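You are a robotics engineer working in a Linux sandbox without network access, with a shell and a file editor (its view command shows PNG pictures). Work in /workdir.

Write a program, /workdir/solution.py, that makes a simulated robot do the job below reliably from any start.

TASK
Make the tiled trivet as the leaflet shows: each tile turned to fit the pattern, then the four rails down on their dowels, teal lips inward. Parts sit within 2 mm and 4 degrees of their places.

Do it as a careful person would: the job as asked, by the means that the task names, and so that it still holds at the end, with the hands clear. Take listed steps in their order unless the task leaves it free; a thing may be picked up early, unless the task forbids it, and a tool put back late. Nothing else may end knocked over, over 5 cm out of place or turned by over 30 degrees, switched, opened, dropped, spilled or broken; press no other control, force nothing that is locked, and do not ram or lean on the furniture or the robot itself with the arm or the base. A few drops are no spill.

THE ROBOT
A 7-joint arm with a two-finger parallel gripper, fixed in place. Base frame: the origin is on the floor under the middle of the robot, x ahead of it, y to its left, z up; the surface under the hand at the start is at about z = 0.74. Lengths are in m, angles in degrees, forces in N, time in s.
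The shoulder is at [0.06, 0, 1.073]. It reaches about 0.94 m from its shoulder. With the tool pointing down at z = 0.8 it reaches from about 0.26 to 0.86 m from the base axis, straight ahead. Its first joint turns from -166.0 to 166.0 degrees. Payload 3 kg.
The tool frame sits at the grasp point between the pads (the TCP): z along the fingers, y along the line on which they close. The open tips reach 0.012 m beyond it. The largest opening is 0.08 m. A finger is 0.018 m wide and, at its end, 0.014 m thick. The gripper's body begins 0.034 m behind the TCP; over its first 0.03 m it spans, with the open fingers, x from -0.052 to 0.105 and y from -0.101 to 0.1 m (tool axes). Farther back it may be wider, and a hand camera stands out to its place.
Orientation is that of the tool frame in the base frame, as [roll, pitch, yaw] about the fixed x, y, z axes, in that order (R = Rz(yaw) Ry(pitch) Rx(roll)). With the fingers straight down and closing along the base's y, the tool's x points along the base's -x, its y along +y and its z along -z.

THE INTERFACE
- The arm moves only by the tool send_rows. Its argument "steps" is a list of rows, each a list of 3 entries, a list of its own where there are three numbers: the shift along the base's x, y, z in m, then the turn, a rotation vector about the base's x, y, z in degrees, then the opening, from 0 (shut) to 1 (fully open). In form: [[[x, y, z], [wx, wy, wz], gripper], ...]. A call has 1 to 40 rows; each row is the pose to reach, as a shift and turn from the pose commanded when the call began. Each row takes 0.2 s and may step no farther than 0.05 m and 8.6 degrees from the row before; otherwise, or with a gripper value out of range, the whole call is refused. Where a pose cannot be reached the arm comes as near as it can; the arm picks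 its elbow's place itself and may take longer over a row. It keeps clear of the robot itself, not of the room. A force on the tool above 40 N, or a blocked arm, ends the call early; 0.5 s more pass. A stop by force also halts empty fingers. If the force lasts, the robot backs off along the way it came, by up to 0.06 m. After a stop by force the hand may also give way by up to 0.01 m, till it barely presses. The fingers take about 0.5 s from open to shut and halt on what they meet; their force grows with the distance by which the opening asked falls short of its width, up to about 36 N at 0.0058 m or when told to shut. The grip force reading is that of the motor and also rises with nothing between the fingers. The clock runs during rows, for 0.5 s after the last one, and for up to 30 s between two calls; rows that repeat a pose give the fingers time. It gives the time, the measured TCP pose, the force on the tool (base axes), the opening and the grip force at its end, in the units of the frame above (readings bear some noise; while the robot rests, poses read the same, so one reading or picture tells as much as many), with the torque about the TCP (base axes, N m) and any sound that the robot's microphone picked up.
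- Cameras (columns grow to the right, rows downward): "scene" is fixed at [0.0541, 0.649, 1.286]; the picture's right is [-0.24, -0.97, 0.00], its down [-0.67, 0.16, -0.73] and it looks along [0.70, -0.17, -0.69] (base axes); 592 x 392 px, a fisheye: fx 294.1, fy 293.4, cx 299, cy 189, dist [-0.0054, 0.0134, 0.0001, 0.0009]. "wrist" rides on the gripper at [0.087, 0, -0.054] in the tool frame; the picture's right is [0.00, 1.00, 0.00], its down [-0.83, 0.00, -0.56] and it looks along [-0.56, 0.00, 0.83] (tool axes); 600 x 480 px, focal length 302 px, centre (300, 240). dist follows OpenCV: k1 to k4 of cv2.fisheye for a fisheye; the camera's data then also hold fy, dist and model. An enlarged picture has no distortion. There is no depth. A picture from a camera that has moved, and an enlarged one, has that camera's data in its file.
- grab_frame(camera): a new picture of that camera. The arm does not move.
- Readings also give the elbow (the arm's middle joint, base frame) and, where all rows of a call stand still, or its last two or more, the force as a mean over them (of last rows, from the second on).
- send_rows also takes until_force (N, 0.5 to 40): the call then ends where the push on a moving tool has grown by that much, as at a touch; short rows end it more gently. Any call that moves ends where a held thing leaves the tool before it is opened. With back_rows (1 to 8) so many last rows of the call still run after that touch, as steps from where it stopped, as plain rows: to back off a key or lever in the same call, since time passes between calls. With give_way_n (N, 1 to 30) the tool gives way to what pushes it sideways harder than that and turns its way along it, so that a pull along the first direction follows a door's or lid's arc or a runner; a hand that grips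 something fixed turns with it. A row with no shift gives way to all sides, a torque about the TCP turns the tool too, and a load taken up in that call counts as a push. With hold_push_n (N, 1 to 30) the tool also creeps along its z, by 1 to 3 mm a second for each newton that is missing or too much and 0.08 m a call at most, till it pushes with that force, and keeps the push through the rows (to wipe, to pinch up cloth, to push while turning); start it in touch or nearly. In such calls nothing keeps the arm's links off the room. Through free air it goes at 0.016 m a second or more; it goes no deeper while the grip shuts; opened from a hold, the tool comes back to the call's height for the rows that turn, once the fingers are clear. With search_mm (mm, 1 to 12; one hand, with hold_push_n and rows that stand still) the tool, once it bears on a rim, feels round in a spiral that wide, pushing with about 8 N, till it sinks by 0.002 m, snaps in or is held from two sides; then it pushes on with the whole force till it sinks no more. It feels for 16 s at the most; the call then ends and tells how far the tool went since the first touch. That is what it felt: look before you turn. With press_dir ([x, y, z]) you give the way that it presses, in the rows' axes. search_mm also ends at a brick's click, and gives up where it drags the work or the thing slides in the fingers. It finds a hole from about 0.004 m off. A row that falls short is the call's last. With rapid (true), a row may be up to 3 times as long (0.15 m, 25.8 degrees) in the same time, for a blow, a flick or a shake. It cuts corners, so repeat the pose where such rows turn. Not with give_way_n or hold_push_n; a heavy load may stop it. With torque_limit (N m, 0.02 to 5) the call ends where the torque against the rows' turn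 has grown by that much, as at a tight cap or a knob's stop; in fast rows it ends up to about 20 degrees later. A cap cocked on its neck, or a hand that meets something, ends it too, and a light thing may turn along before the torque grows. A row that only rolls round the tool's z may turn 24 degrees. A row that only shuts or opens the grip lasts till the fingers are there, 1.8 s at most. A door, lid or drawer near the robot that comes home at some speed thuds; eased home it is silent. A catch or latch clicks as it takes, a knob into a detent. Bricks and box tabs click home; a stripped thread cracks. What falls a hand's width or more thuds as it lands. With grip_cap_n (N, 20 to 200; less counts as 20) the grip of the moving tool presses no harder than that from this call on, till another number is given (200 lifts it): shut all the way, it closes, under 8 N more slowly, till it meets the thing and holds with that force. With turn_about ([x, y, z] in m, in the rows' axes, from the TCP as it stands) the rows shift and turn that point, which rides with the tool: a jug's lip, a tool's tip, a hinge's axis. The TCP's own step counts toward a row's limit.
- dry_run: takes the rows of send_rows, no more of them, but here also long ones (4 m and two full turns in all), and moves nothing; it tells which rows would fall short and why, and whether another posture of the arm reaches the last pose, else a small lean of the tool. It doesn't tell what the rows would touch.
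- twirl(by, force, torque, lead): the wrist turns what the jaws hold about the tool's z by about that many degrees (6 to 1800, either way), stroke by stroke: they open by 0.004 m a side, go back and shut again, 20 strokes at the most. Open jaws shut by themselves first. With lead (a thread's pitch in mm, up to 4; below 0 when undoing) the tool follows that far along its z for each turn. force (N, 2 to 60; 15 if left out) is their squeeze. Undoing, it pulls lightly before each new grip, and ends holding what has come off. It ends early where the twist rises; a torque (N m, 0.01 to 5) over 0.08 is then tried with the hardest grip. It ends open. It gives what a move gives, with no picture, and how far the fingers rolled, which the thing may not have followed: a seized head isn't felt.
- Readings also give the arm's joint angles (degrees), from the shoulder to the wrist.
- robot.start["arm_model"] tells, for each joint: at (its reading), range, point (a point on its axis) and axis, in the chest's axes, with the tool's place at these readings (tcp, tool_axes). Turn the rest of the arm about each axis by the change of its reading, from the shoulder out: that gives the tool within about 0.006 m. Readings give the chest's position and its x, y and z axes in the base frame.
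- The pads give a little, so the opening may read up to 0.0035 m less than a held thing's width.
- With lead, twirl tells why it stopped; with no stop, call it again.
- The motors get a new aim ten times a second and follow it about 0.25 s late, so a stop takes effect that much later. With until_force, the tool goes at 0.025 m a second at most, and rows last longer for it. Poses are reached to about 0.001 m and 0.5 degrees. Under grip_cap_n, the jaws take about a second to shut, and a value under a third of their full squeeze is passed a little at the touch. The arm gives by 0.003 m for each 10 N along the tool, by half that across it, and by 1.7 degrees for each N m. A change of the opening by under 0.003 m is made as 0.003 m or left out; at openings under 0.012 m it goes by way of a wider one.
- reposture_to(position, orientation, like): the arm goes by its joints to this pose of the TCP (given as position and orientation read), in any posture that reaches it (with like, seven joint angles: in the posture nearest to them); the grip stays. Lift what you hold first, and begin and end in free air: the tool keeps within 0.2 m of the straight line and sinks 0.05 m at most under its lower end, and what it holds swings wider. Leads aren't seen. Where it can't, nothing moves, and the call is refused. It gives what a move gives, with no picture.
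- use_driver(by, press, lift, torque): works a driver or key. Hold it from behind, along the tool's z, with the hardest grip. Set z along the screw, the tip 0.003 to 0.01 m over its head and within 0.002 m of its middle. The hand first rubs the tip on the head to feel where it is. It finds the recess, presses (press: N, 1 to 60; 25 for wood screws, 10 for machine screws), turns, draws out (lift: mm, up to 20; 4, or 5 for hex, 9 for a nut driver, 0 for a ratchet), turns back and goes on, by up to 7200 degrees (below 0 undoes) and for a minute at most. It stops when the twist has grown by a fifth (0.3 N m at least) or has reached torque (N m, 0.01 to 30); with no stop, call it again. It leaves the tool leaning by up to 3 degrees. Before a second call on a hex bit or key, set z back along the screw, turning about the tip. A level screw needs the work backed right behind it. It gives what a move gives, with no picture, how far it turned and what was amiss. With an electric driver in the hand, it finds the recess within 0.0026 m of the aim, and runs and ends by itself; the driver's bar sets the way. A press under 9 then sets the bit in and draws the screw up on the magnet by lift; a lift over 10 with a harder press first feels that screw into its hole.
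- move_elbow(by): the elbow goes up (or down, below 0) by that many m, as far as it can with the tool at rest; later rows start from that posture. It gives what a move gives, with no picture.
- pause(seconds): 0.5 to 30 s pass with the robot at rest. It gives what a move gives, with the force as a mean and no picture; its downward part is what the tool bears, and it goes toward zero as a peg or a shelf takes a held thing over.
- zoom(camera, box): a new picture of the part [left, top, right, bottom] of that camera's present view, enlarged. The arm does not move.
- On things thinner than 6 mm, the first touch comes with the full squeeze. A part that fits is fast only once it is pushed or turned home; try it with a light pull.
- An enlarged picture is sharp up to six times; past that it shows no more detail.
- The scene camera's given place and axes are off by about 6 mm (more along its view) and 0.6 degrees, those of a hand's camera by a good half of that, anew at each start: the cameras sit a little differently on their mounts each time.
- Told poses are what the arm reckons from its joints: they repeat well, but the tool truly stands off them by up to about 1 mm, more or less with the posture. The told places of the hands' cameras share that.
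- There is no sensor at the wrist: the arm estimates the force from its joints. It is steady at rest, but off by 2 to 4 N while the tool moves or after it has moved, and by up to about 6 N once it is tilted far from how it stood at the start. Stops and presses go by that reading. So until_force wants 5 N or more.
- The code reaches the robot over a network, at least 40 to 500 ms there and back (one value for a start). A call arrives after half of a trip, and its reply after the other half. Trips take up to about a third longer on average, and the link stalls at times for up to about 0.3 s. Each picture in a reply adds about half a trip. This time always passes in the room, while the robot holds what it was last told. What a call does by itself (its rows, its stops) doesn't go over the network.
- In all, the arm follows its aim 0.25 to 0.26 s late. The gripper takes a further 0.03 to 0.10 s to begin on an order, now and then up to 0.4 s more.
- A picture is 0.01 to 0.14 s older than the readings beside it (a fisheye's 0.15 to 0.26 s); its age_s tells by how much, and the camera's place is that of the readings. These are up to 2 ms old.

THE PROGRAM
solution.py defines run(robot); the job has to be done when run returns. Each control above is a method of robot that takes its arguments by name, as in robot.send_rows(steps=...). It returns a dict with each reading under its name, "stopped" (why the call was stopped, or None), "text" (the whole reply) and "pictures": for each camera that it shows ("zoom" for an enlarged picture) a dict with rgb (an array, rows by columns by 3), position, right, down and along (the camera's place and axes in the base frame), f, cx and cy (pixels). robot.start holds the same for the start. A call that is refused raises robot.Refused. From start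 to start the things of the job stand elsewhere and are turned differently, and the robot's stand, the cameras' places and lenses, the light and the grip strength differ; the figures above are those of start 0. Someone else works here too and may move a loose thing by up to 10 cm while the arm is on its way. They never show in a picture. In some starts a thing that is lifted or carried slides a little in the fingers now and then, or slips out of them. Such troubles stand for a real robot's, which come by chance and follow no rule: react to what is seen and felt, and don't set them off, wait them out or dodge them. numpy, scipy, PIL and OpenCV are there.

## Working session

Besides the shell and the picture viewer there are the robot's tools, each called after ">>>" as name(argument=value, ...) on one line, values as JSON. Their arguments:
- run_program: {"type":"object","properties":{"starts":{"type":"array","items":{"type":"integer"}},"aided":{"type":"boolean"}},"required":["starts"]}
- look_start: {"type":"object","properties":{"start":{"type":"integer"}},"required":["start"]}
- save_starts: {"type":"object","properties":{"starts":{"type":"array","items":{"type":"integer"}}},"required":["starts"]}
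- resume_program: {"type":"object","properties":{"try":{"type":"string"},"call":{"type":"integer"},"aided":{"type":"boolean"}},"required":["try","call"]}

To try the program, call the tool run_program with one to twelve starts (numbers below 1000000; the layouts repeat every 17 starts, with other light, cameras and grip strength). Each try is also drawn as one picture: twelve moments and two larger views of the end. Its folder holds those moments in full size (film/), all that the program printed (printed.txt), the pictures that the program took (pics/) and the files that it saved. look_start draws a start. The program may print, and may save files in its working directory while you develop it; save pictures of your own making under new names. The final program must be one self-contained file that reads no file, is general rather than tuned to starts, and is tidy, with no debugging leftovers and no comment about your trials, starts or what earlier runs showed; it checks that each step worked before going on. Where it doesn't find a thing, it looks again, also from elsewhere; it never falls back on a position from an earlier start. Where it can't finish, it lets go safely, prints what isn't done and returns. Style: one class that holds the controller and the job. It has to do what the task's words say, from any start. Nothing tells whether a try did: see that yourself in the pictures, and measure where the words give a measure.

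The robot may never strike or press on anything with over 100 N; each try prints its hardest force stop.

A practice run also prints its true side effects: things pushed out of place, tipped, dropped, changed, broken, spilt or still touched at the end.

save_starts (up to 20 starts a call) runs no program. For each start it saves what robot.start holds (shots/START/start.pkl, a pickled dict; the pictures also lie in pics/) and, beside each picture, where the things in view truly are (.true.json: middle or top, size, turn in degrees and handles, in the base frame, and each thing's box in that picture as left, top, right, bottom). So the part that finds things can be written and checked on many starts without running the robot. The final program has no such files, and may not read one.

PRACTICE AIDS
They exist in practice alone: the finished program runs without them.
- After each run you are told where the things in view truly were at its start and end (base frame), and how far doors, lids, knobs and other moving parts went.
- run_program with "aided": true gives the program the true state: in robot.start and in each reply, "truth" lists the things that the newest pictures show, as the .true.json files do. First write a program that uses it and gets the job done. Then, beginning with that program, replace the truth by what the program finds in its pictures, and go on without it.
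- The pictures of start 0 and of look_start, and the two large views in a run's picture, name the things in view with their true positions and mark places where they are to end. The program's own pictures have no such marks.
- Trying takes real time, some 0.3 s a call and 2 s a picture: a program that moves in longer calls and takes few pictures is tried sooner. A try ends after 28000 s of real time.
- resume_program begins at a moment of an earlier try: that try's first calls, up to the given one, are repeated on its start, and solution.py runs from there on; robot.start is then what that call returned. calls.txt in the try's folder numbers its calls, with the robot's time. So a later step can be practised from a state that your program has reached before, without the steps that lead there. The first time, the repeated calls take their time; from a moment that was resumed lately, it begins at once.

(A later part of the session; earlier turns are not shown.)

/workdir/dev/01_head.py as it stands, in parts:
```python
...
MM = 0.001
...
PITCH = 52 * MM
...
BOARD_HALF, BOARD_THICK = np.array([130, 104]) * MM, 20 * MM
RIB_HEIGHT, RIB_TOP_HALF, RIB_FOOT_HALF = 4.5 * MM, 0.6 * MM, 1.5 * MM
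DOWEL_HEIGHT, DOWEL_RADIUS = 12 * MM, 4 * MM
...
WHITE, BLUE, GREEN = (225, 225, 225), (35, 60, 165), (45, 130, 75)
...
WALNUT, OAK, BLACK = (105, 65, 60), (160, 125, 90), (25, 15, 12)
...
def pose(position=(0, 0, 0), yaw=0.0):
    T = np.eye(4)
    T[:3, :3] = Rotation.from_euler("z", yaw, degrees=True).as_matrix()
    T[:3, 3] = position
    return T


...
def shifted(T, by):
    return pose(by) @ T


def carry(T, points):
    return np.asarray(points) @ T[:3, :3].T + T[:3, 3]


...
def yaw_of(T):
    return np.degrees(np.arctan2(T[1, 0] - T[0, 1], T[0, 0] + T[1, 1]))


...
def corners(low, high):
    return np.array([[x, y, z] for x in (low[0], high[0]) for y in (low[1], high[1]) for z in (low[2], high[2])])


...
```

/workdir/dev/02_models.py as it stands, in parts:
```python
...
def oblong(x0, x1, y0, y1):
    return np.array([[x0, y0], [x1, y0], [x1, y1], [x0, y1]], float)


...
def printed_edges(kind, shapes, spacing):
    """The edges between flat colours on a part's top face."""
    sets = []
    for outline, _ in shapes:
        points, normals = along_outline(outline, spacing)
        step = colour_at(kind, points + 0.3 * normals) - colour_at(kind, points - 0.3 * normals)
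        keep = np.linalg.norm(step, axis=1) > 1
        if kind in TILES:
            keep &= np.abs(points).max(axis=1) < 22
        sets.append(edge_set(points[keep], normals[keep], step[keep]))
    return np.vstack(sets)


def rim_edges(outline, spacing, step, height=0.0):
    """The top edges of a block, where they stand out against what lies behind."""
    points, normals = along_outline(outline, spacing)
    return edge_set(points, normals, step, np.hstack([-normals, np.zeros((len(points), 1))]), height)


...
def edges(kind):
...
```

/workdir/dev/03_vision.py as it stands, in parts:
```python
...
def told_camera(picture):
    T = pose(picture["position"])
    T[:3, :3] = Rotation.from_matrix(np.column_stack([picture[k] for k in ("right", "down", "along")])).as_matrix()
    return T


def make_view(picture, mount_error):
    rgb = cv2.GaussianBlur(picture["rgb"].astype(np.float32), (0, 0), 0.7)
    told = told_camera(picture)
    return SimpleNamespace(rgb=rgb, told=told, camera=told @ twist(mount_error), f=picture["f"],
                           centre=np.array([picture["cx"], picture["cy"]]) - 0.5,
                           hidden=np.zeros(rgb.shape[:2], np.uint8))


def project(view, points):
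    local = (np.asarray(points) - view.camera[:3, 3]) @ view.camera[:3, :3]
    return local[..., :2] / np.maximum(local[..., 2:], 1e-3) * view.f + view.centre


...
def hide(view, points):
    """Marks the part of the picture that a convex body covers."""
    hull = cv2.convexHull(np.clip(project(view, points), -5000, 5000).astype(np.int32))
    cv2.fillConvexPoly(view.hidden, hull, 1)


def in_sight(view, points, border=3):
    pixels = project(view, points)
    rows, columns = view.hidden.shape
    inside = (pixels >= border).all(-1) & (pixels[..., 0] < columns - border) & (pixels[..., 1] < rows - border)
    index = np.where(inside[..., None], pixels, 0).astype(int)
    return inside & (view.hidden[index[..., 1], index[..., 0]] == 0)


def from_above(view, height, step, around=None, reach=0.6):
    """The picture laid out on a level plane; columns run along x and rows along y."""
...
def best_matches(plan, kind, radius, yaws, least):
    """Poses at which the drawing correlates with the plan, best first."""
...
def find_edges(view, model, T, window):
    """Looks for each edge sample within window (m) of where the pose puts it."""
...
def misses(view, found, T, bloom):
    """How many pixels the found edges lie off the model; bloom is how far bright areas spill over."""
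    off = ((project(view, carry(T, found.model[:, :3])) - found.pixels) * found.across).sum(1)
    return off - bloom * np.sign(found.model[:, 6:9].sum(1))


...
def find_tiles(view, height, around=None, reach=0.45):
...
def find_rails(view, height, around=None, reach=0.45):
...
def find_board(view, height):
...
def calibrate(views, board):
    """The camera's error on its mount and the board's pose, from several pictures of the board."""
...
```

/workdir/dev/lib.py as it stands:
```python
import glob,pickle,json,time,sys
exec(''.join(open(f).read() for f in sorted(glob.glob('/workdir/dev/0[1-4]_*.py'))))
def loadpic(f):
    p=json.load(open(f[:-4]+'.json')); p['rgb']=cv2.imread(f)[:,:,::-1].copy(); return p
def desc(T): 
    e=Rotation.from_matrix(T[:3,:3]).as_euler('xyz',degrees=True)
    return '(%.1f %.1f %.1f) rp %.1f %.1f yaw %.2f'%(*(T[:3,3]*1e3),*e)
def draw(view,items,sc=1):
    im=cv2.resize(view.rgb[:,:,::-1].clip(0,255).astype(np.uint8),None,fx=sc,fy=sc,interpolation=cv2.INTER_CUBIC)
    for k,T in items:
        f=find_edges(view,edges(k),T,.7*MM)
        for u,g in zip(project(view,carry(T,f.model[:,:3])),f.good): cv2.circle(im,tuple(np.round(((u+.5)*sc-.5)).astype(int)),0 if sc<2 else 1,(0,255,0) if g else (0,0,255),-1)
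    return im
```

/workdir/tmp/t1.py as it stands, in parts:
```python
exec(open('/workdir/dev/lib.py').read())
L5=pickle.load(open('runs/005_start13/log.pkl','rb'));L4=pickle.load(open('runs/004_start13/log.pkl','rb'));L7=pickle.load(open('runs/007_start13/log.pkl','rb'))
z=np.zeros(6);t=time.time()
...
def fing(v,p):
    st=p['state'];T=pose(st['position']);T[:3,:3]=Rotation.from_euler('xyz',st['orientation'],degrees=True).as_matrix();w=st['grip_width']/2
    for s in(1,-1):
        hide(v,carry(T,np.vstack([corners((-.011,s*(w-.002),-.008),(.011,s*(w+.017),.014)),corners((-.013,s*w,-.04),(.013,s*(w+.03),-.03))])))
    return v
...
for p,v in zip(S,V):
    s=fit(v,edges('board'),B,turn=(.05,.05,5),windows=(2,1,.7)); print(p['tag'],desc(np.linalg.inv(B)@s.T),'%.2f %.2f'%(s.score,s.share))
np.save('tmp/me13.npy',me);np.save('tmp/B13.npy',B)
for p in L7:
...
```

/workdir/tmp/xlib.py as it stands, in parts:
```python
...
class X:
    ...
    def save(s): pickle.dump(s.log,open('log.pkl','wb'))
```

View /workdir/tmp/a.png

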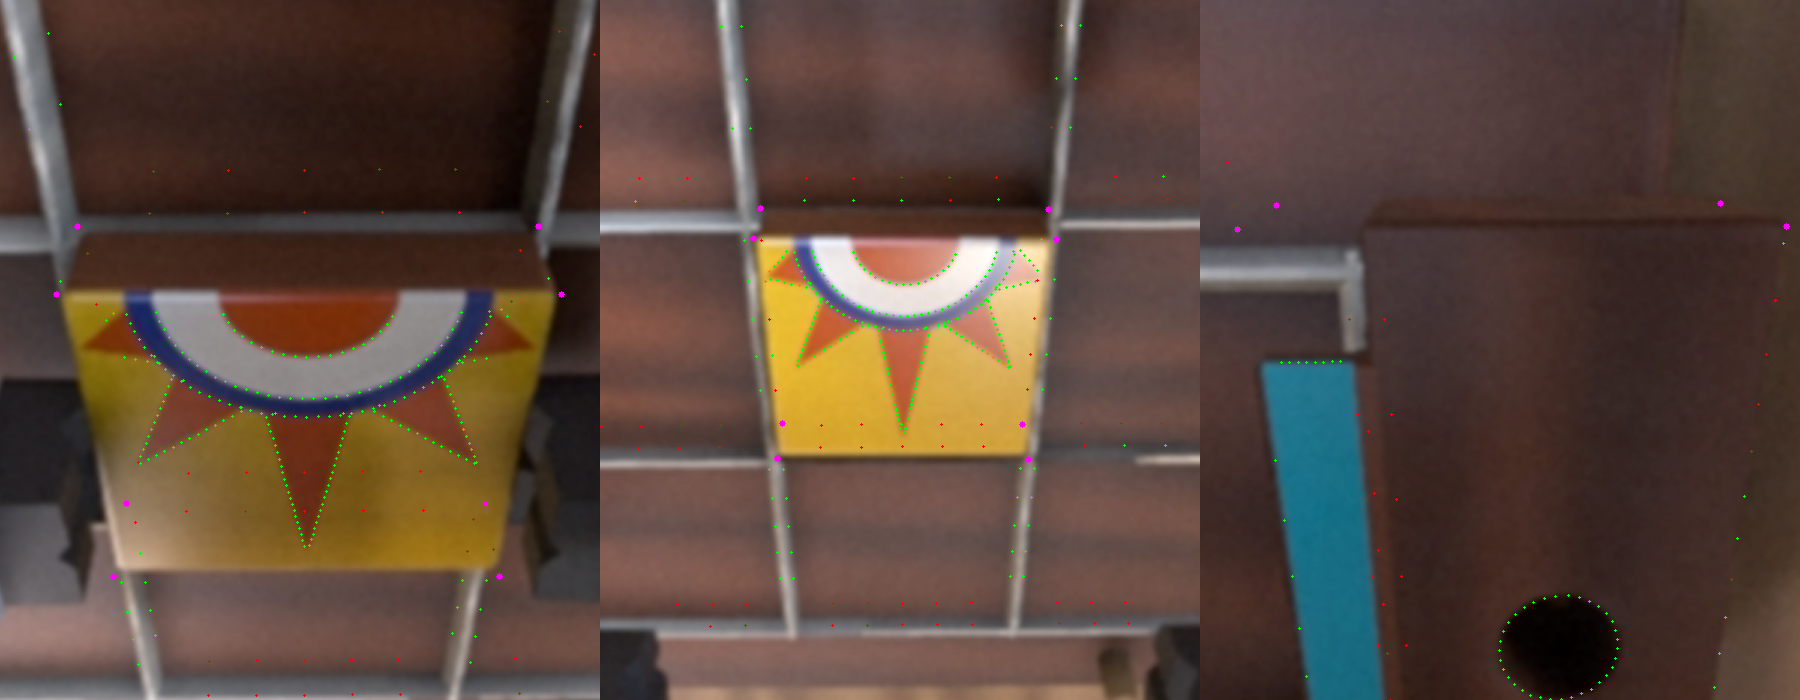

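```bash
cd /workdir; cat > tmp/t2.py <<'E'
exec(open('/workdir/dev/lib.py').read())
L7=pickle.load(open('runs/007_start13/log.pkl','rb'));me=np.load('tmp/me13.npy');B=np.load('tmp/B13.npy');print(desc(B))
for p in L7:
    if p['tag'] in('hover','after','rhover','rlow','rafter'):
        v=make_view(p,me);s=fit(v,edges('board'),B,turn=(.05,.05,5),windows=(8,5,3,2,1,.7)); print(p['tag'],desc(s.T),'%.2f %.2f'%(s.score,s.share))
E
python3 tmp/t2.py
```

```text
(699.8 80.5 760.4) rp 0.0 0.0 yaw 89.94
hover (706.1 80.3 759.4) rp -0.0 -0.0 yaw 90.15 0.50 0.45
after (705.8 80.4 759.3) rp 0.0 -0.0 yaw 90.14 0.72 0.50
rhover (698.3 83.3 765.2) rp 0.0 -0.0 yaw 89.72 0.19 0.30
rlow (698.5 83.0 762.9) rp -0.0 0.0 yaw 90.04 0.20 0.26
rafter (705.8 80.3 759.7) rp 0.0 -0.0 yaw 90.07 0.67 0.36
```

```bash
cd /workdir; cat > tmp/t3.py <<'E'
exec(open('/workdir/dev/lib.py').read())
L5=pickle.load(open('runs/005_start13/log.pkl','rb'));L4=pickle.load(open('runs/004_start13/log.pkl','rb'));L7=pickle.load(open('runs/007_start13/log.pkl','rb'))
me=np.load('tmp/me13.npy');B=np.load('tmp/B13.npy')
def fing(v,p):
    st=p['state'];T=pose(st['position']);T[:3,:3]=Rotation.from_euler('xyz',st['orientation'],degrees=True).as_matrix();w=st['grip_width']/2
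    for s in(1,-1):
        hide(v,carry(T,np.vstack([corners((-.011,s*(w-.002),-.008),(.011,s*(w+.017),.014)),corners((-.013,s*w,-.04),(.013,s*(w+.03),-.03))])))
    return v
S=[(p,B) for p in L4 if p['tag'] in('b2','b3','b4','b5','b6')]+[(p,B) for p in L5 if p['tag'] in('B0_0','B180_0')]+[(p,shifted(B,(.006,0,0))) for p in L7 if p['tag'] in('after','rafter','hover')]
V=[fing(make_view(p,me),p) for p,_ in S]
# mean profile across ribs, by view angle: rectified on z=board top
import collections
prof=collections.defaultdict(list)
for v,(p,T) in zip(V,S):
    T=fit(v,edges('board'),T,turn=(1,1,5),windows=(3,2,1,.7)).T
    m=edges('board');m=m[(m[:,2]==0)];P=m[:,:3]-m[:,3:6]*RIB_FOOT_HALF;N=m[:,3:6]
    eye=carry(np.linalg.inv(T),v.camera[:3,3])-P;k=(eye*N).sum(1)/eye[:,2]
    s=np.arange(-9,5.01,.25)*MM
    X=carry(T,P[:,None]+N[:,None]*s[:,None]);ok=in_sight(v,X).all(1)&(k>0)&(np.linalg.norm(eye,axis=1)<.2)
    uv=project(v,X);g=map_coordinates(v.rgb[...,2],[uv[...,1],uv[...,0]],order=1);r=map_coordinates(v.rgb[...,0],[uv[...,1],uv[...,0]],order=1)
    for kk,a in zip(k[ok],g[ok]): prof[round(kk*5)/5].append((a-a.min())/np.ptp(a))
im=np.full((900,1400,3),255,np.uint8)
for i,k in enumerate(sorted(prof)[:7]):
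    a=np.median(prof[k],0);y0=120*(i+1)
    cv2.polylines(im,[np.c_[(s/MM+9)*100,y0-a*100].astype(np.int32)],False,(0,0,0),2);cv2.putText(im,f'{k} n={len(prof[k])}',(5,y0-50),0,.7,(0,0,0))
    for x,c in [(1.5,(0,0,255)),(-1.5,(0,0,255)),(.6-k*4.5,(0,160,0)),(-.6-k*4.5,(0,160,0))]: cv2.line(im,(int((x+9)*100),y0),(int((x+9)*100),y0-100),c)
cv2.imwrite('tmp/a.png',cv2.resize(im,None,fx=.7,fy=.7,interpolation=cv2.INTER_AREA))
E
python3 tmp/t3.py
```

```text
(no output)
```

View /workdir/tmp/a.png

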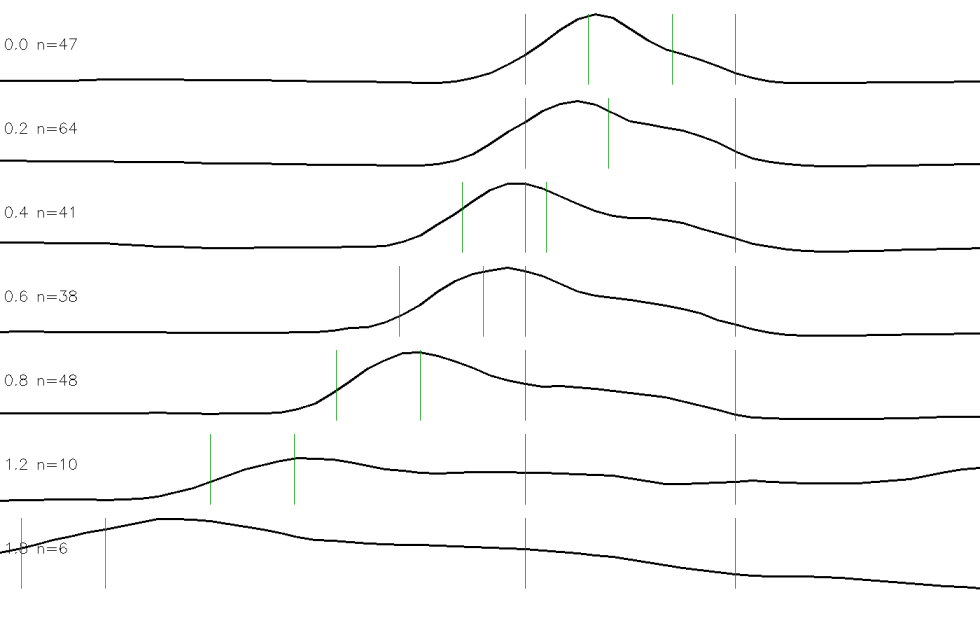

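```bash
cd /workdir; python3 - <<'E'
s=open('dev/02_models.py').read()
a=s.index('    sets = []\n    for axis, lines')
s=s[:a]+'''    x, y = BOARD_HALF / MM - 0.3
    sets = [rim_edges(oblong(-x, x, -y, y), 6.0, np.subtract(OAK, WALNUT))]
    for i in np.arange(-2.5, 3):
        for j in np.arange(-2, 3):
            cell = rim_edges(oblong(-25.4, 25.4, -25.4, 25.4) + [52 * i, 52 * j], 6.35,
                             np.subtract(WHITE, WALNUT), RIB_HEIGHT)
            cell[:, 9:12] *= -1
            on_rib = (np.abs(cell[:, :2]) < [2 * PITCH + MM, 1.5 * PITCH + MM]).all(axis=1)
            clear = np.abs(np.abs(cell[:, :2] - [PITCH * i, PITCH * j]).min(axis=1)) < 20 * MM
            sets.append(cell[on_rib & clear])
    return np.vstack(sets)


'''
open('dev/02_models.py','w').write(s)
s=open('dev/01_head.py').read()
s=s.replace('RIB_HEIGHT, RIB_TOP_HALF, RIB_FOOT_HALF = 4.5 * MM, 0.6 * MM, 1.5 * MM','RIB_HEIGHT = 4 * MM')
open('dev/01_head.py','w').write(s)
E
cat >> dev/lib.py <<'E'
def fing(v,p):
    st=p['state'];T=pose(st['position']);T[:3,:3]=Rotation.from_euler('xyz',st['orientation'],degrees=True).as_matrix();w=st['grip_width']/2
    for s in(1,-1):
        hide(v,carry(T,np.vstack([corners((-.011,s*(w-.002),-.008),(.011,s*(w+.017),.014)),corners((-.013,s*w,-.04),(.013,s*(w+.03),-.03))])))
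    return v
E
cat > tmp/t1.py <<'E'
exec(open('/workdir/dev/lib.py').read())
L5=pickle.load(open('runs/005_start13/log.pkl','rb'));L4=pickle.load(open('runs/004_start13/log.pkl','rb'));L7=pickle.load(open('runs/007_start13/log.pkl','rb'))
z=np.zeros(6);t=time.time()
b=find_board(make_view(L4[0],z),.76);print(desc(b.T),b.score,b.share,time.time()-t)
for name,S in [('B',[p for p in L5 if p['tag'][0]=='B' and p['f']<400]),('b',[p for p in L4 if p['tag'][0]=='b']),('all',[p for p in L4+L5 if p['tag'][0] in 'bB' and p['f']<400])]:
    V=[fing(make_view(p,z),p) for p in S];t=time.time()
    me,B,r=calibrate(V,pose(b.T[:3,3],yaw_of(b.T)));print(name,(me[:3]*1e3).round(2),np.degrees(me[3:]).round(3),desc(B),r,time.time()-t)
for p,v in zip(S,V):
    s=fit(v,edges('board'),B,turn=(.05,.05,5),windows=(2,1,.7)); 
    f=find_edges(v,edges('board'),s.T,.001);off=misses(v,f,s.T,0)*f.scale*1e3;rim=f.model[:,2]==0
    print(p['tag'],desc(np.linalg.inv(B)@s.T),'%.2f %.2f'%(s.score,s.share),'rim %.2f rib %.2f'%(np.median(off[rim&f.good]),np.median(off[~rim&f.good])))
np.save('tmp/me13.npy',me);np.save('tmp/B13.npy',B)
for p in L4+L5:
    if p['tag'] in('survey','b1','t1','t2','leaf','r1','R'):
        v=fing(make_view(p,me),p);t=time.time();T=find_tiles(v,.759);R=find_rails(v,.7635);print(p['tag'],len(T),len(R),'%.1fs'%(time.time()-t),'z',np.round([k.T[2,3]*1e3 for k in T+R],1),'sc',np.round([k.score for k in T+R],2))
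E
python3 tmp/t1.py
```

```text
(675.2 106.2 756.4) rp -0.2 -0.4 yaw 0.15 0.8295454545454546 0.5 1.0241131782531738
B [-0.42  1.25 -0.44] [0.06  0.076 0.853] (674.1 106.7 759.8) rp 0.0 0.0 yaw -0.57 0.22754476963178294 0.5334439277648926
b [-0.93  1.6  -0.62] [0.142 0.2   0.368] (673.8 106.5 759.5) rp 0.0 0.0 yaw -0.07 0.2514297388487369 0.5745053291320801
all [-1.07  1.53 -0.65] [0.113 0.233 0.339] (673.8 106.6 759.7) rp 0.0 0.0 yaw -0.03 0.2680112469128936 1.0531518459320068
b1 (0.2 0.3 -0.2) rp 0.0 0.0 yaw 0.04 0.62 0.52 rim 0.54 rib 0.62
b2 (-0.0 0.1 -0.1) rp 0.0 0.0 yaw 0.00 0.57 0.58 rim 0.61 rib 0.59
b3 (-0.2 -0.2 -0.0) rp 0.0 0.0 yaw 0.03 0.58 0.62 rim 0.38 rib 0.42
b4 (-0.1 -0.1 -0.1) rp 0.0 0.0 yaw 0.03 0.61 0.63 rim 0.43 rib 0.42
b5 (0.0 0.3 -0.3) rp 0.0 0.0 yaw 0.02 0.70 0.55 rim 0.46 rib 0.39
b6 (0.1 -0.3 0.4) rp -0.0 0.0 yaw 0.02 0.60 0.59 rim 0.43 rib 0.51
B0_34 (-0.1 0.0 0.6) rp -0.0 -0.0 yaw 0.05 0.59 0.62 rim 0.41 rib 0.52
B0_0 (0.4 0.0 -0.4) rp 0.0 0.0 yaw -0.01 0.65 0.59 rim 0.47 rib 0.47
B-80_15 (-0.0 -0.1 0.6) rp 0.0 0.0 yaw 0.01 0.59 0.65 rim 0.42 rib 0.45
B90_15 (0.0 0.0 0.4) rp -0.0 0.0 yaw -0.11 0.75 0.51 rim 0.43 rib 0.47
B180_34 (-0.0 -0.2 0.3) rp -0.0 0.0 yaw -0.01 0.67 0.60 rim 0.47 rib 0.48
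B180_0 (0.2 0.3 0.2) rp -0.0 0.0 yaw -0.02 0.62 0.56 rim 0.59 rib 0.55
survey 12 3 6.2s z [757.6 759.8 760.  761.7 759.6 757.5 757.5 756.9 756.8 757.7 762.6 761.3
 758.8 760.2 762.3] sc [0.95 1.   1.   1.   0.97 0.97 0.98 0.96 0.97 0.97 0.89 0.9  0.99 1.
 0.99]
b1 9 2 4.0s z [759.7 757.4 759.1 758.7 758.1 756.6 769.  766.  756.1 763.8 762.4] sc [1.   1.   1.   1.   0.97 0.98 0.96 0.77 0.69 1.   0.98]
t1 12 0 4.1s z [758.6 757.5 757.8 756.4 759.7 752.9 759.6 759.  768.8 758.6 759.3 764.5] sc [0.99 0.91 1.   0.94 1.   0.9  1.   0.97 0.93 1.   1.   0.61]
t2 13 0 3.1s z [759.1 759.1 759.4 759.1 759.1 759.9 763.9 767.1 760.3 759.5 759.1 759.1
 761.4] sc [1.   1.   1.   1.   0.98 1.   0.94 0.93 0.76 0.78 0.73 0.76 0.66]
leaf 12 0 5.2s z [760.7 758.1 759.  758.1 756.3 758.  757.4 768.8 756.5 758.9 756.6 764.4] sc [0.96 0.96 0.99 0.96 0.92 1.   0.98 0.94 0.98 1.   0.98 0.94]
r1 0 4 4.4s z [764.8 762.2 761.1 759.6] sc [0.9  0.99 0.84 0.88]
survey 12 3 6.4s z [759.6 754.5 760.7 760.2 760.1 756.5 756.5 758.4 756.9 757.3 762.5 761.4
 759.1 758.3 763.8] sc [1.   0.92 1.   1.   0.97 0.96 0.95 0.96 0.98 0.96 0.9  0.91 0.99 1.
 1.  ]
R 0 4 4.2s z [764.  763.3 763.5 763.8] sc [0.93 0.95 0.92 0.89]
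R 0 4 5.3s z [763.3 763.5 763.6 763.6] sc [0.97 0.97 0.89 0.98]
R 0 4 5.1s z [763.5 761.5 759.5 762.8] sc [0.96 0.89 0.8  0.99]
```

```bash
cd /workdir; cat > tmp/t4.py <<'E'
exec(open('/workdir/dev/lib.py').read())
L4=pickle.load(open('runs/004_start13/log.pkl','rb'))
v=make_view(L4[0],np.zeros(6))
plan=from_above(v,.76,5*MM)
for sc,start in best_matches(plan,'board',.14,np.arange(0,180,3),.3)[:3]:
    print(sc,desc(start))
    lattice = fit(v, edges("board"), start, (0.02, 0.02, 0.005), (0.5, 0.5, 10), (12, 8, 5, 3));print(desc(lattice.T),lattice.score,lattice.share)
    guesses = [pose((i * PITCH, j * PITCH, 0)) for i in (-1, 0, 1) for j in (-1, 0, 1)]+[pose((i * PITCH, j * PITCH, 0), 90) for i in (-0.5, 0.5) for j in (-0.5, 0.5)]
    for g in guesses:
        s=fit(v, edges("board"), lattice.T @ g, turn=(0.5, 0.5, 10), windows=(3, 2, 1.5));print('   ',desc(s.T),round(s.score,2),round(s.share,2))
    break
E
python3 tmp/t4.py
```

```text
0.47837943 (674.7 105.7 760.0) rp 0.0 0.0 yaw 0.00
(674.9 106.0 756.9) rp -0.1 -0.3 yaw 0.20 0.8371212121212122 0.5
    (621.3 52.8 759.6) rp -0.0 -0.1 yaw 0.57 0.43 0.58
    (623.8 106.1 755.4) rp -0.1 -0.4 yaw 0.25 0.58 0.5
    (623.6 158.0 756.0) rp -0.1 -0.4 yaw 0.67 0.49 0.5
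    (672.3 52.9 760.6) rp -0.1 -0.2 yaw 0.06 0.6 0.58
    (675.2 106.2 756.4) rp -0.2 -0.4 yaw 0.15 0.83 0.5
    (675.0 158.1 756.3) rp -0.2 -0.4 yaw 0.15 0.58 0.5
    (727.3 55.0 758.9) rp -0.2 -0.4 yaw 0.16 0.45 0.58
    (727.5 106.4 756.7) rp -0.3 -0.5 yaw 0.10 0.71 0.5
    (727.6 158.8 757.1) rp -0.2 -0.5 yaw 0.01 0.47 0.5
    (647.9 79.5 758.1) rp -0.3 0.2 yaw 90.10 0.59 0.57
    (649.7 132.4 755.9) rp -0.5 0.1 yaw 90.20 0.54 0.5
    (700.2 79.7 758.1) rp -0.4 0.1 yaw 90.14 0.82 0.57
    (701.0 132.2 756.7) rp -0.3 0.1 yaw 90.15 0.71 0.5
```

```bash
cd /workdir; ls -la . dev tmp runs
```

```text
.:
total 40
drwxr-xr-x  8 agent agent 4096 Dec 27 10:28 .
drwxr-xr-x 22 root  root  4096 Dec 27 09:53 ..
drwxr-xr-x  2 agent agent 4096 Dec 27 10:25 dev
drwxr-xr-x  2 agent agent 4096 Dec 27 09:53 pics
drwxr-xr-x 13 agent agent 4096 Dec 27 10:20 runs
drwxr-xr-x 18 agent agent 4096 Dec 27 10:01 shots
-rw-r--r--  1 agent agent 3714 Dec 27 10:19 solution.py
drwxr-xr-x  3 agent agent 4096 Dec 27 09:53 start0
drwxr-xr-x  2 agent agent 4096 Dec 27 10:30 tmp

dev:
total 40
drwxr-xr-x 2 agent agent  4096 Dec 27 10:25 .
drwxr-xr-x 8 agent agent  4096 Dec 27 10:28 ..
-rw-r--r-- 1 agent agent  2958 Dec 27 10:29 01_head.py
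-rw-r--r-- 1 agent agent  6730 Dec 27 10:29 02_models.py
-rw-r--r-- 1 agent agent 12480 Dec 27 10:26 03_vision.py
-rw-r--r-- 1 agent agent  1106 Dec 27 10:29 lib.py

runs:
total 52
drwxr-xr-x 13 agent agent 4096 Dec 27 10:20 .
drwxr-xr-x  8 agent agent 4096 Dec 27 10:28 ..
drwxr-xr-x  3 agent agent 4096 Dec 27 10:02 002_start1
drwxr-xr-x  4 agent agent 4096 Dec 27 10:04 003_start4
drwxr-xr-x  4 agent agent 4096 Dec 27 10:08 004_start13
drwxr-xr-x  4 agent agent 4096 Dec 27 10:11 005_start13
drwxr-xr-x  4 agent agent 4096 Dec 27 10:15 006_start17
drwxr-xr-x  4 agent agent 4096 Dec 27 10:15 006_start18
drwxr-xr-x  4 agent agent 4096 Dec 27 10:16 006_start19
drwxr-xr-x  4 agent agent 4096 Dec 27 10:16 006_start21
drwxr-xr-x  4 agent agent 4096 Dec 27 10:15 006_start23
drwxr-xr-x  4 agent agent 4096 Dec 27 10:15 006_start26
drwxr-xr-x  4 agent agent 4096 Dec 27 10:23 007_start13

tmp:
total 15480
drwxr-xr-x 2 agent agent    4096 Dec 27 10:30 .
drwxr-xr-x 8 agent agent    4096 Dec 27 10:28 ..
-rw-r--r-- 1 agent agent     256 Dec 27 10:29 B13.npy
-rw-r--r-- 1 agent agent   46883 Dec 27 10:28 a.png
-rw-r--r-- 1 agent agent  522403 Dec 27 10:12 b.png
-rw-r--r-- 1 agent agent    2717 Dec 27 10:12 cal0.py
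-rw-r--r-- 1 agent agent     232 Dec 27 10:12 cal13.npy
-rw-r--r-- 1 agent agent     797 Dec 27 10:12 g2.py
-rw-r--r-- 1 agent agent    1592 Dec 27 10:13 g3.py
-rw-r--r-- 1 agent agent     631 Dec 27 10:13 g4.py
-rw-r--r-- 1 agent agent     467 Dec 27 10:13 g5.py
-rw-r--r-- 1 agent agent    1447 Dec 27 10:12 geo.py
-rw-r--r-- 1 agent agent   82929 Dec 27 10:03 lay.png
-rw-r--r-- 1 agent agent 3874877 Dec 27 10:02 m0.png
-rw-r--r-- 1 agent agent 3620416 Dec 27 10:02 m1.png
-rw-r--r-- 1 agent agent 3800153 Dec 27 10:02 m2.png
-rw-r--r-- 1 agent agent 3805551 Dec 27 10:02 m3.png
-rw-r--r-- 1 agent agent     176 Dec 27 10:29 me13.npy
-rw-r--r-- 1 agent agent     582 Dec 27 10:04 mm.py
-rw-r--r-- 1 agent agent    1412 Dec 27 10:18 mnt.py
-rw-r--r-- 1 agent agent     690 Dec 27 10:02 mont.py
-rw-r--r-- 1 agent agent    1387 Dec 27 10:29 t1.py
-rw-r--r-- 1 agent agent     386 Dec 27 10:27 t2.py
-rw-r--r-- 1 agent agent    2065 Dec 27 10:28 t3.py
-rw-r--r-- 1 agent agent     748 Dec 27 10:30 t4.py
-rw-r--r-- 1 agent agent    1466 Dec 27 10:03 tr.py
-rw-r--r-- 1 agent agent    2035 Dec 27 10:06 xlib.py
```

```bash
cd /workdir; cat dev/01_head.py dev/02_models.py; cat dev/lib.py
```

```text
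"""Makes the tiled trivet: twelve tiles into their pockets, then four rails onto their dowels.

Everything is found with the hand camera, by fitting drawn models of the parts to its pictures.
Poses are 4x4 matrices in the base frame; a part's frame sits in the middle of its top face.
"""
from functools import lru_cache
from types import SimpleNamespace

import cv2
import numpy as np
from scipy.ndimage import map_coordinates
from scipy.optimize import least_squares
from scipy.spatial.transform import Rotation

MM = 0.001
UP = np.array([0.0, 0.0, 1.0])

# The kit.
PITCH = 52 * MM
TILE_HALF, TILE_THICK = 24 * MM, 10 * MM
BOARD_HALF, BOARD_THICK = np.array([130, 104]) * MM, 20 * MM
RIB_HEIGHT = 4 * MM
DOWEL_HEIGHT, DOWEL_RADIUS = 12 * MM, 4 * MM
RAIL_THICK, RAIL_BACK, RAIL_LIP = 14.5 * MM, -12 * MM, 18.8 * MM
RAILS = {  # half lengths of body and lip, place of the holes, place on the board
    "short": SimpleNamespace(half=79.2 * MM, lip=72.2 * MM, hole=52 * MM, seat=117.75 * MM),
    "long": SimpleNamespace(half=129.6 * MM, lip=105.75 * MM, hole=78 * MM, seat=91.75 * MM),
}
TILES = ("yellow", "green", "blue")
SHEET_WIDTH, SHEET_LENGTH, SHEET_LEAN = 0.43, 0.30, 22.0
WHITE, BLUE, GREEN = (225, 225, 225), (35, 60, 165), (45, 130, 75)
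YELLOW, ORANGE, TEAL = (225, 185, 35), (195, 70, 30), (50, 150, 175)
WALNUT, OAK, BLACK = (105, 65, 60), (160, 125, 90), (25, 15, 12)

# The hand.
TIP = 12 * MM
FINGER_HALF, FINGER_THICK = 9 * MM, 14 * MM
FULL_OPENING = 0.08
TABLE_GUESS = 0.74


def pose(position=(0, 0, 0), yaw=0.0):
    T = np.eye(4)
    T[:3, :3] = Rotation.from_euler("z", yaw, degrees=True).as_matrix()
    T[:3, 3] = position
    return T


def twist(step):
    """A small pose from a shift and a rotation vector in radians."""
    T = pose(step[:3])
    T[:3, :3] = Rotation.from_rotvec(step[3:6]).as_matrix()
    return T


def shifted(T, by):
    return pose(by) @ T


def carry(T, points):
    return np.asarray(points) @ T[:3, :3].T + T[:3, 3]


def wrap(angle):
    return (angle + 180.0) % 360.0 - 180.0


def yaw_of(T):
    return np.degrees(np.arctan2(T[1, 0] - T[0, 1], T[0, 0] + T[1, 1]))


def slope_of(T):
    return np.degrees(np.arccos(min(1.0, abs(T[2, 2]))))


def turn_between(A, B):
    return Rotation.from_matrix(B[:3, :3] @ A[:3, :3].T).as_rotvec(degrees=True)


def gap(A, B):
    return float(np.linalg.norm(A[:2, 3] - B[:2, 3]))


def polar(radius, angle):
    return radius * np.array([np.cos(np.radians(angle)), np.sin(np.radians(angle))])


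def corners(low, high):
    return np.array([[x, y, z] for x in (low[0], high[0]) for y in (low[1], high[1]) for z in (low[2], high[2])])


def part_box(kind):
    """The least and greatest corner of a part in its own frame."""
    if kind in TILES:
        return np.array([-TILE_HALF, -TILE_HALF, -TILE_THICK]), np.array([TILE_HALF, TILE_HALF, 0.0])
    half = RAILS[kind].half
    return np.array([-half, RAIL_BACK, -RAIL_THICK]), np.array([half, RAIL_LIP, 0.0])


# ---------------------------------------------------------------- what the things look like

def disc(centre, radius):
    count = max(12, int(2 * np.pi * radius / 0.5))
    return np.asarray(centre, float) + np.array([polar(radius, a) for a in np.arange(count) * 360.0 / count])


def oblong(x0, x1, y0, y1):
    return np.array([[x0, y0], [x1, y0], [x1, y1], [x0, y1]], float)


@lru_cache(None)
def drawing(kind):
    """The top face as (outline in mm, colour) pairs, back to front. A tile's motif lies at +x."""
    if kind == "yellow":
        hub = np.array([24.0, 0.0])
        rays = [(hub + np.array([polar(17.8, a - 14.5), polar(length, a), polar(17.8, a + 14.5)]), ORANGE)
                for a, length in ((108, 24.0), (144, 32.2), (180, 43.2), (216, 32.2), (252, 24.0))]
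        rings = [(disc(hub, r), colour) for r, colour in ((17.8, BLUE), (14.9, WHITE), (8.64, ORANGE))]
        return [(oblong(-30, 30, -30, 30), YELLOW)] + rays + rings
    if kind == "green":
        hub = np.array([24.0, 0.0])
        return ([(oblong(-30, 30, -30, 30), GREEN), (disc(hub, 23.04), WHITE), (disc(hub, 7.68), ORANGE)]
                + [(disc(hub + polar(14.4, a), 5.04), BLUE) for a in (112.5, 157.5, 202.5, 247.5)]
                + [(disc(at, 3.0), WHITE) for at in ((-9.6, 0), (-12.5, 15.36), (-12.5, -15.36))])
    if kind == "blue":
        hub = np.array([24.0, 24.0])
        rings = [(disc(hub, r), colour) for r, colour in ((38.4, WHITE), (24.0, BLUE), (14.4, YELLOW))]
        return ([(oblong(-30, 30, -30, 30), BLUE), (disc((-15.36, -15.36), 3.84), WHITE)] + rings
                + [(disc(hub + polar(31.7, a), 4.32), ORANGE) for a in (194.0, 214.7, 235.3, 256.0)])
    if kind == "board":
        x, y = BOARD_HALF / MM
        return ([(oblong(-200, 200, -200, 200), OAK), (oblong(-x, x, -y, y), WALNUT)]
                + [(oblong(52 * i - 1.5, 52 * i + 1.5, -78, 78), WHITE) for i in range(-2, 3)]
                + [(oblong(-104, 104, 52 * j - 79.5, 52 * j - 76.5), WHITE) for j in range(4)])
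    half, lip, hole = RAILS[kind].half / MM, RAILS[kind].lip / MM, RAILS[kind].hole / MM
    return [(oblong(-200, 200, -200, 200), OAK), (oblong(-half, half, -12, 12), WALNUT),
            (oblong(-lip, lip, 12, 12.6), WALNUT), (oblong(-lip, lip, 12.5, 18.5), TEAL),
            (disc((-hole, 0), 4.35), BLACK), (disc((hole, 0), 4.35), BLACK)]


def paint(kind, half, step, yaw=0.0):
    """The drawing, turned by yaw, as a picture of 2 * half + 1 pixels a side; columns run along x, rows along y."""
    fine, size = 5, 2 * half + 1
    picture = np.zeros((size * fine, size * fine, 3), np.uint8)
    turn = pose(yaw=yaw)[:2, :2]
    for outline, colour in drawing(kind):
        pixels = outline @ turn.T * (MM / step * fine) + (size * fine - 1) / 2
        cv2.fillPoly(picture, [np.round(pixels * 16).astype(np.int32)], colour, shift=4)
    return cv2.resize(picture, (size, size), interpolation=cv2.INTER_AREA).astype(np.float32)


def along_outline(outline, spacing):
    """Evenly spread points of a closed outline that runs anticlockwise, with their outward normals."""
    sides = np.roll(outline, -1, axis=0) - outline
    lengths = np.linalg.norm(sides, axis=1)
    ends = np.cumsum(lengths)
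    marks = np.arange(spacing / 2, ends[-1], spacing)
    side = np.searchsorted(ends, marks)
    heading = sides[side] / lengths[side, None]
    points = outline[side] + heading * (marks - ends[side] + lengths[side])[:, None]
    return points, heading[:, ::-1] * [1, -1]


def edge_set(points, normals, step, faces=None, height=0.0):
    """Edge samples from mm. The colour changes by step along the normal; a zero step stands for any change.

    A sample counts only for a camera on the side that its face points to.
    """
    count = len(points)
    step = np.broadcast_to(np.asarray(step, float), (count, 3))
    return np.hstack([points * MM, np.full((count, 1), height), normals, np.zeros((count, 1)),
                      step / np.maximum(np.linalg.norm(step, axis=1, keepdims=True), 1e-9),
                      np.broadcast_to(UP if faces is None else faces, (count, 3))])


def colour_at(kind, points):
    colours = np.zeros((len(points), 3))
    for outline, colour in drawing(kind):
        contour = outline.astype(np.float32)
        colours[[cv2.pointPolygonTest(contour, (float(x), float(y)), False) > 0 for x, y in points]] = colour
    return colours


def printed_edges(kind, shapes, spacing):
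    """The edges between flat colours on a part's top face."""
    sets = []
    for outline, _ in shapes:
        points, normals = along_outline(outline, spacing)
        step = colour_at(kind, points + 0.3 * normals) - colour_at(kind, points - 0.3 * normals)
        keep = np.linalg.norm(step, axis=1) > 1
        if kind in TILES:
            keep &= np.abs(points).max(axis=1) < 22
        sets.append(edge_set(points[keep], normals[keep], step[keep]))
    return np.vstack(sets)


def rim_edges(outline, spacing, step, height=0.0):
    """The top edges of a block, where they stand out against what lies behind."""
    points, normals = along_outline(outline, spacing)
    return edge_set(points, normals, step, np.hstack([-normals, np.zeros((len(points), 1))]), height)


@lru_cache(None)
def edges(kind):
    if kind in TILES:
        return printed_edges(kind, drawing(kind)[1:], 1.2)
    if kind == "glare":
        points, normals = along_outline(oblong(-23.3, 23.3, -23.3, 23.3), 1.2)
        return edge_set(points, normals, np.subtract(BLACK, WHITE))
    if kind in RAILS:
        half, lip = RAILS[kind].half / MM, RAILS[kind].lip / MM
        points, normals = along_outline(oblong(-lip, lip, 12.5, 18.5), 0.5)
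        keep = np.where(np.abs(normals[:, 0]) > 0.5, np.abs(points[:, 1] - 15.5) < 2,
                        (np.arange(len(points)) % 8 == 0) & (np.abs(points[:, 0]) < lip - 2))
        body = rim_edges(oblong(-half, half, -12, 12), 3.0, 0.0)
        return np.vstack([edge_set(points[keep], normals[keep], np.subtract(WALNUT, TEAL)),
                          printed_edges(kind, drawing(kind)[-2:], 0.8), body[body[:, 4] < 0.5]])
    x, y = BOARD_HALF / MM - 0.3
    sets = [rim_edges(oblong(-x, x, -y, y), 6.0, np.subtract(OAK, WALNUT))]
    for i in np.arange(-2.5, 3):
        for j in np.arange(-2, 3):
            cell = rim_edges(oblong(-25.4, 25.4, -25.4, 25.4) + [52 * i, 52 * j], 6.35,
                             np.subtract(WHITE, WALNUT), RIB_HEIGHT)
            cell[:, 9:12] *= -1
            on_rib = (np.abs(cell[:, :2]) < [2 * PITCH + MM, 1.5 * PITCH + MM]).all(axis=1)
            clear = np.abs(np.abs(cell[:, :2] - [PITCH * i, PITCH * j]).min(axis=1)) < 20 * MM
            sets.append(cell[on_rib & clear])
    return np.vstack(sets)


import glob,pickle,json,time,sys
exec(''.join(open(f).read() for f in sorted(glob.glob('/workdir/dev/0[1-4]_*.py'))))
def loadpic(f):
    p=json.load(open(f[:-4]+'.json')); p['rgb']=cv2.imread(f)[:,:,::-1].copy(); return p
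def desc(T): 
    e=Rotation.from_matrix(T[:3,:3]).as_euler('xyz',degrees=True)
    return '(%.1f %.1f %.1f) rp %.1f %.1f yaw %.2f'%(*(T[:3,3]*1e3),*e)
def draw(view,items,sc=1):
    im=cv2.resize(view.rgb[:,:,::-1].clip(0,255).astype(np.uint8),None,fx=sc,fy=sc,interpolation=cv2.INTER_CUBIC)
    for k,T in items:
        f=find_edges(view,edges(k),T,.7*MM)
        for u,g in zip(project(view,carry(T,f.model[:,:3])),f.good): cv2.circle(im,tuple(np.round(((u+.5)*sc-.5)).astype(int)),0 if sc<2 else 1,(0,255,0) if g else (0,0,255),-1)
    return im
def fing(v,p):
    st=p['state'];T=pose(st['position']);T[:3,:3]=Rotation.from_euler('xyz',st['orientation'],degrees=True).as_matrix();w=st['grip_width']/2
    for s in(1,-1):
        hide(v,carry(T,np.vstack([corners((-.011,s*(w-.002),-.008),(.011,s*(w+.017),.014)),corners((-.013,s*w,-.04),(.013,s*(w+.03),-.03))])))
    return v
```

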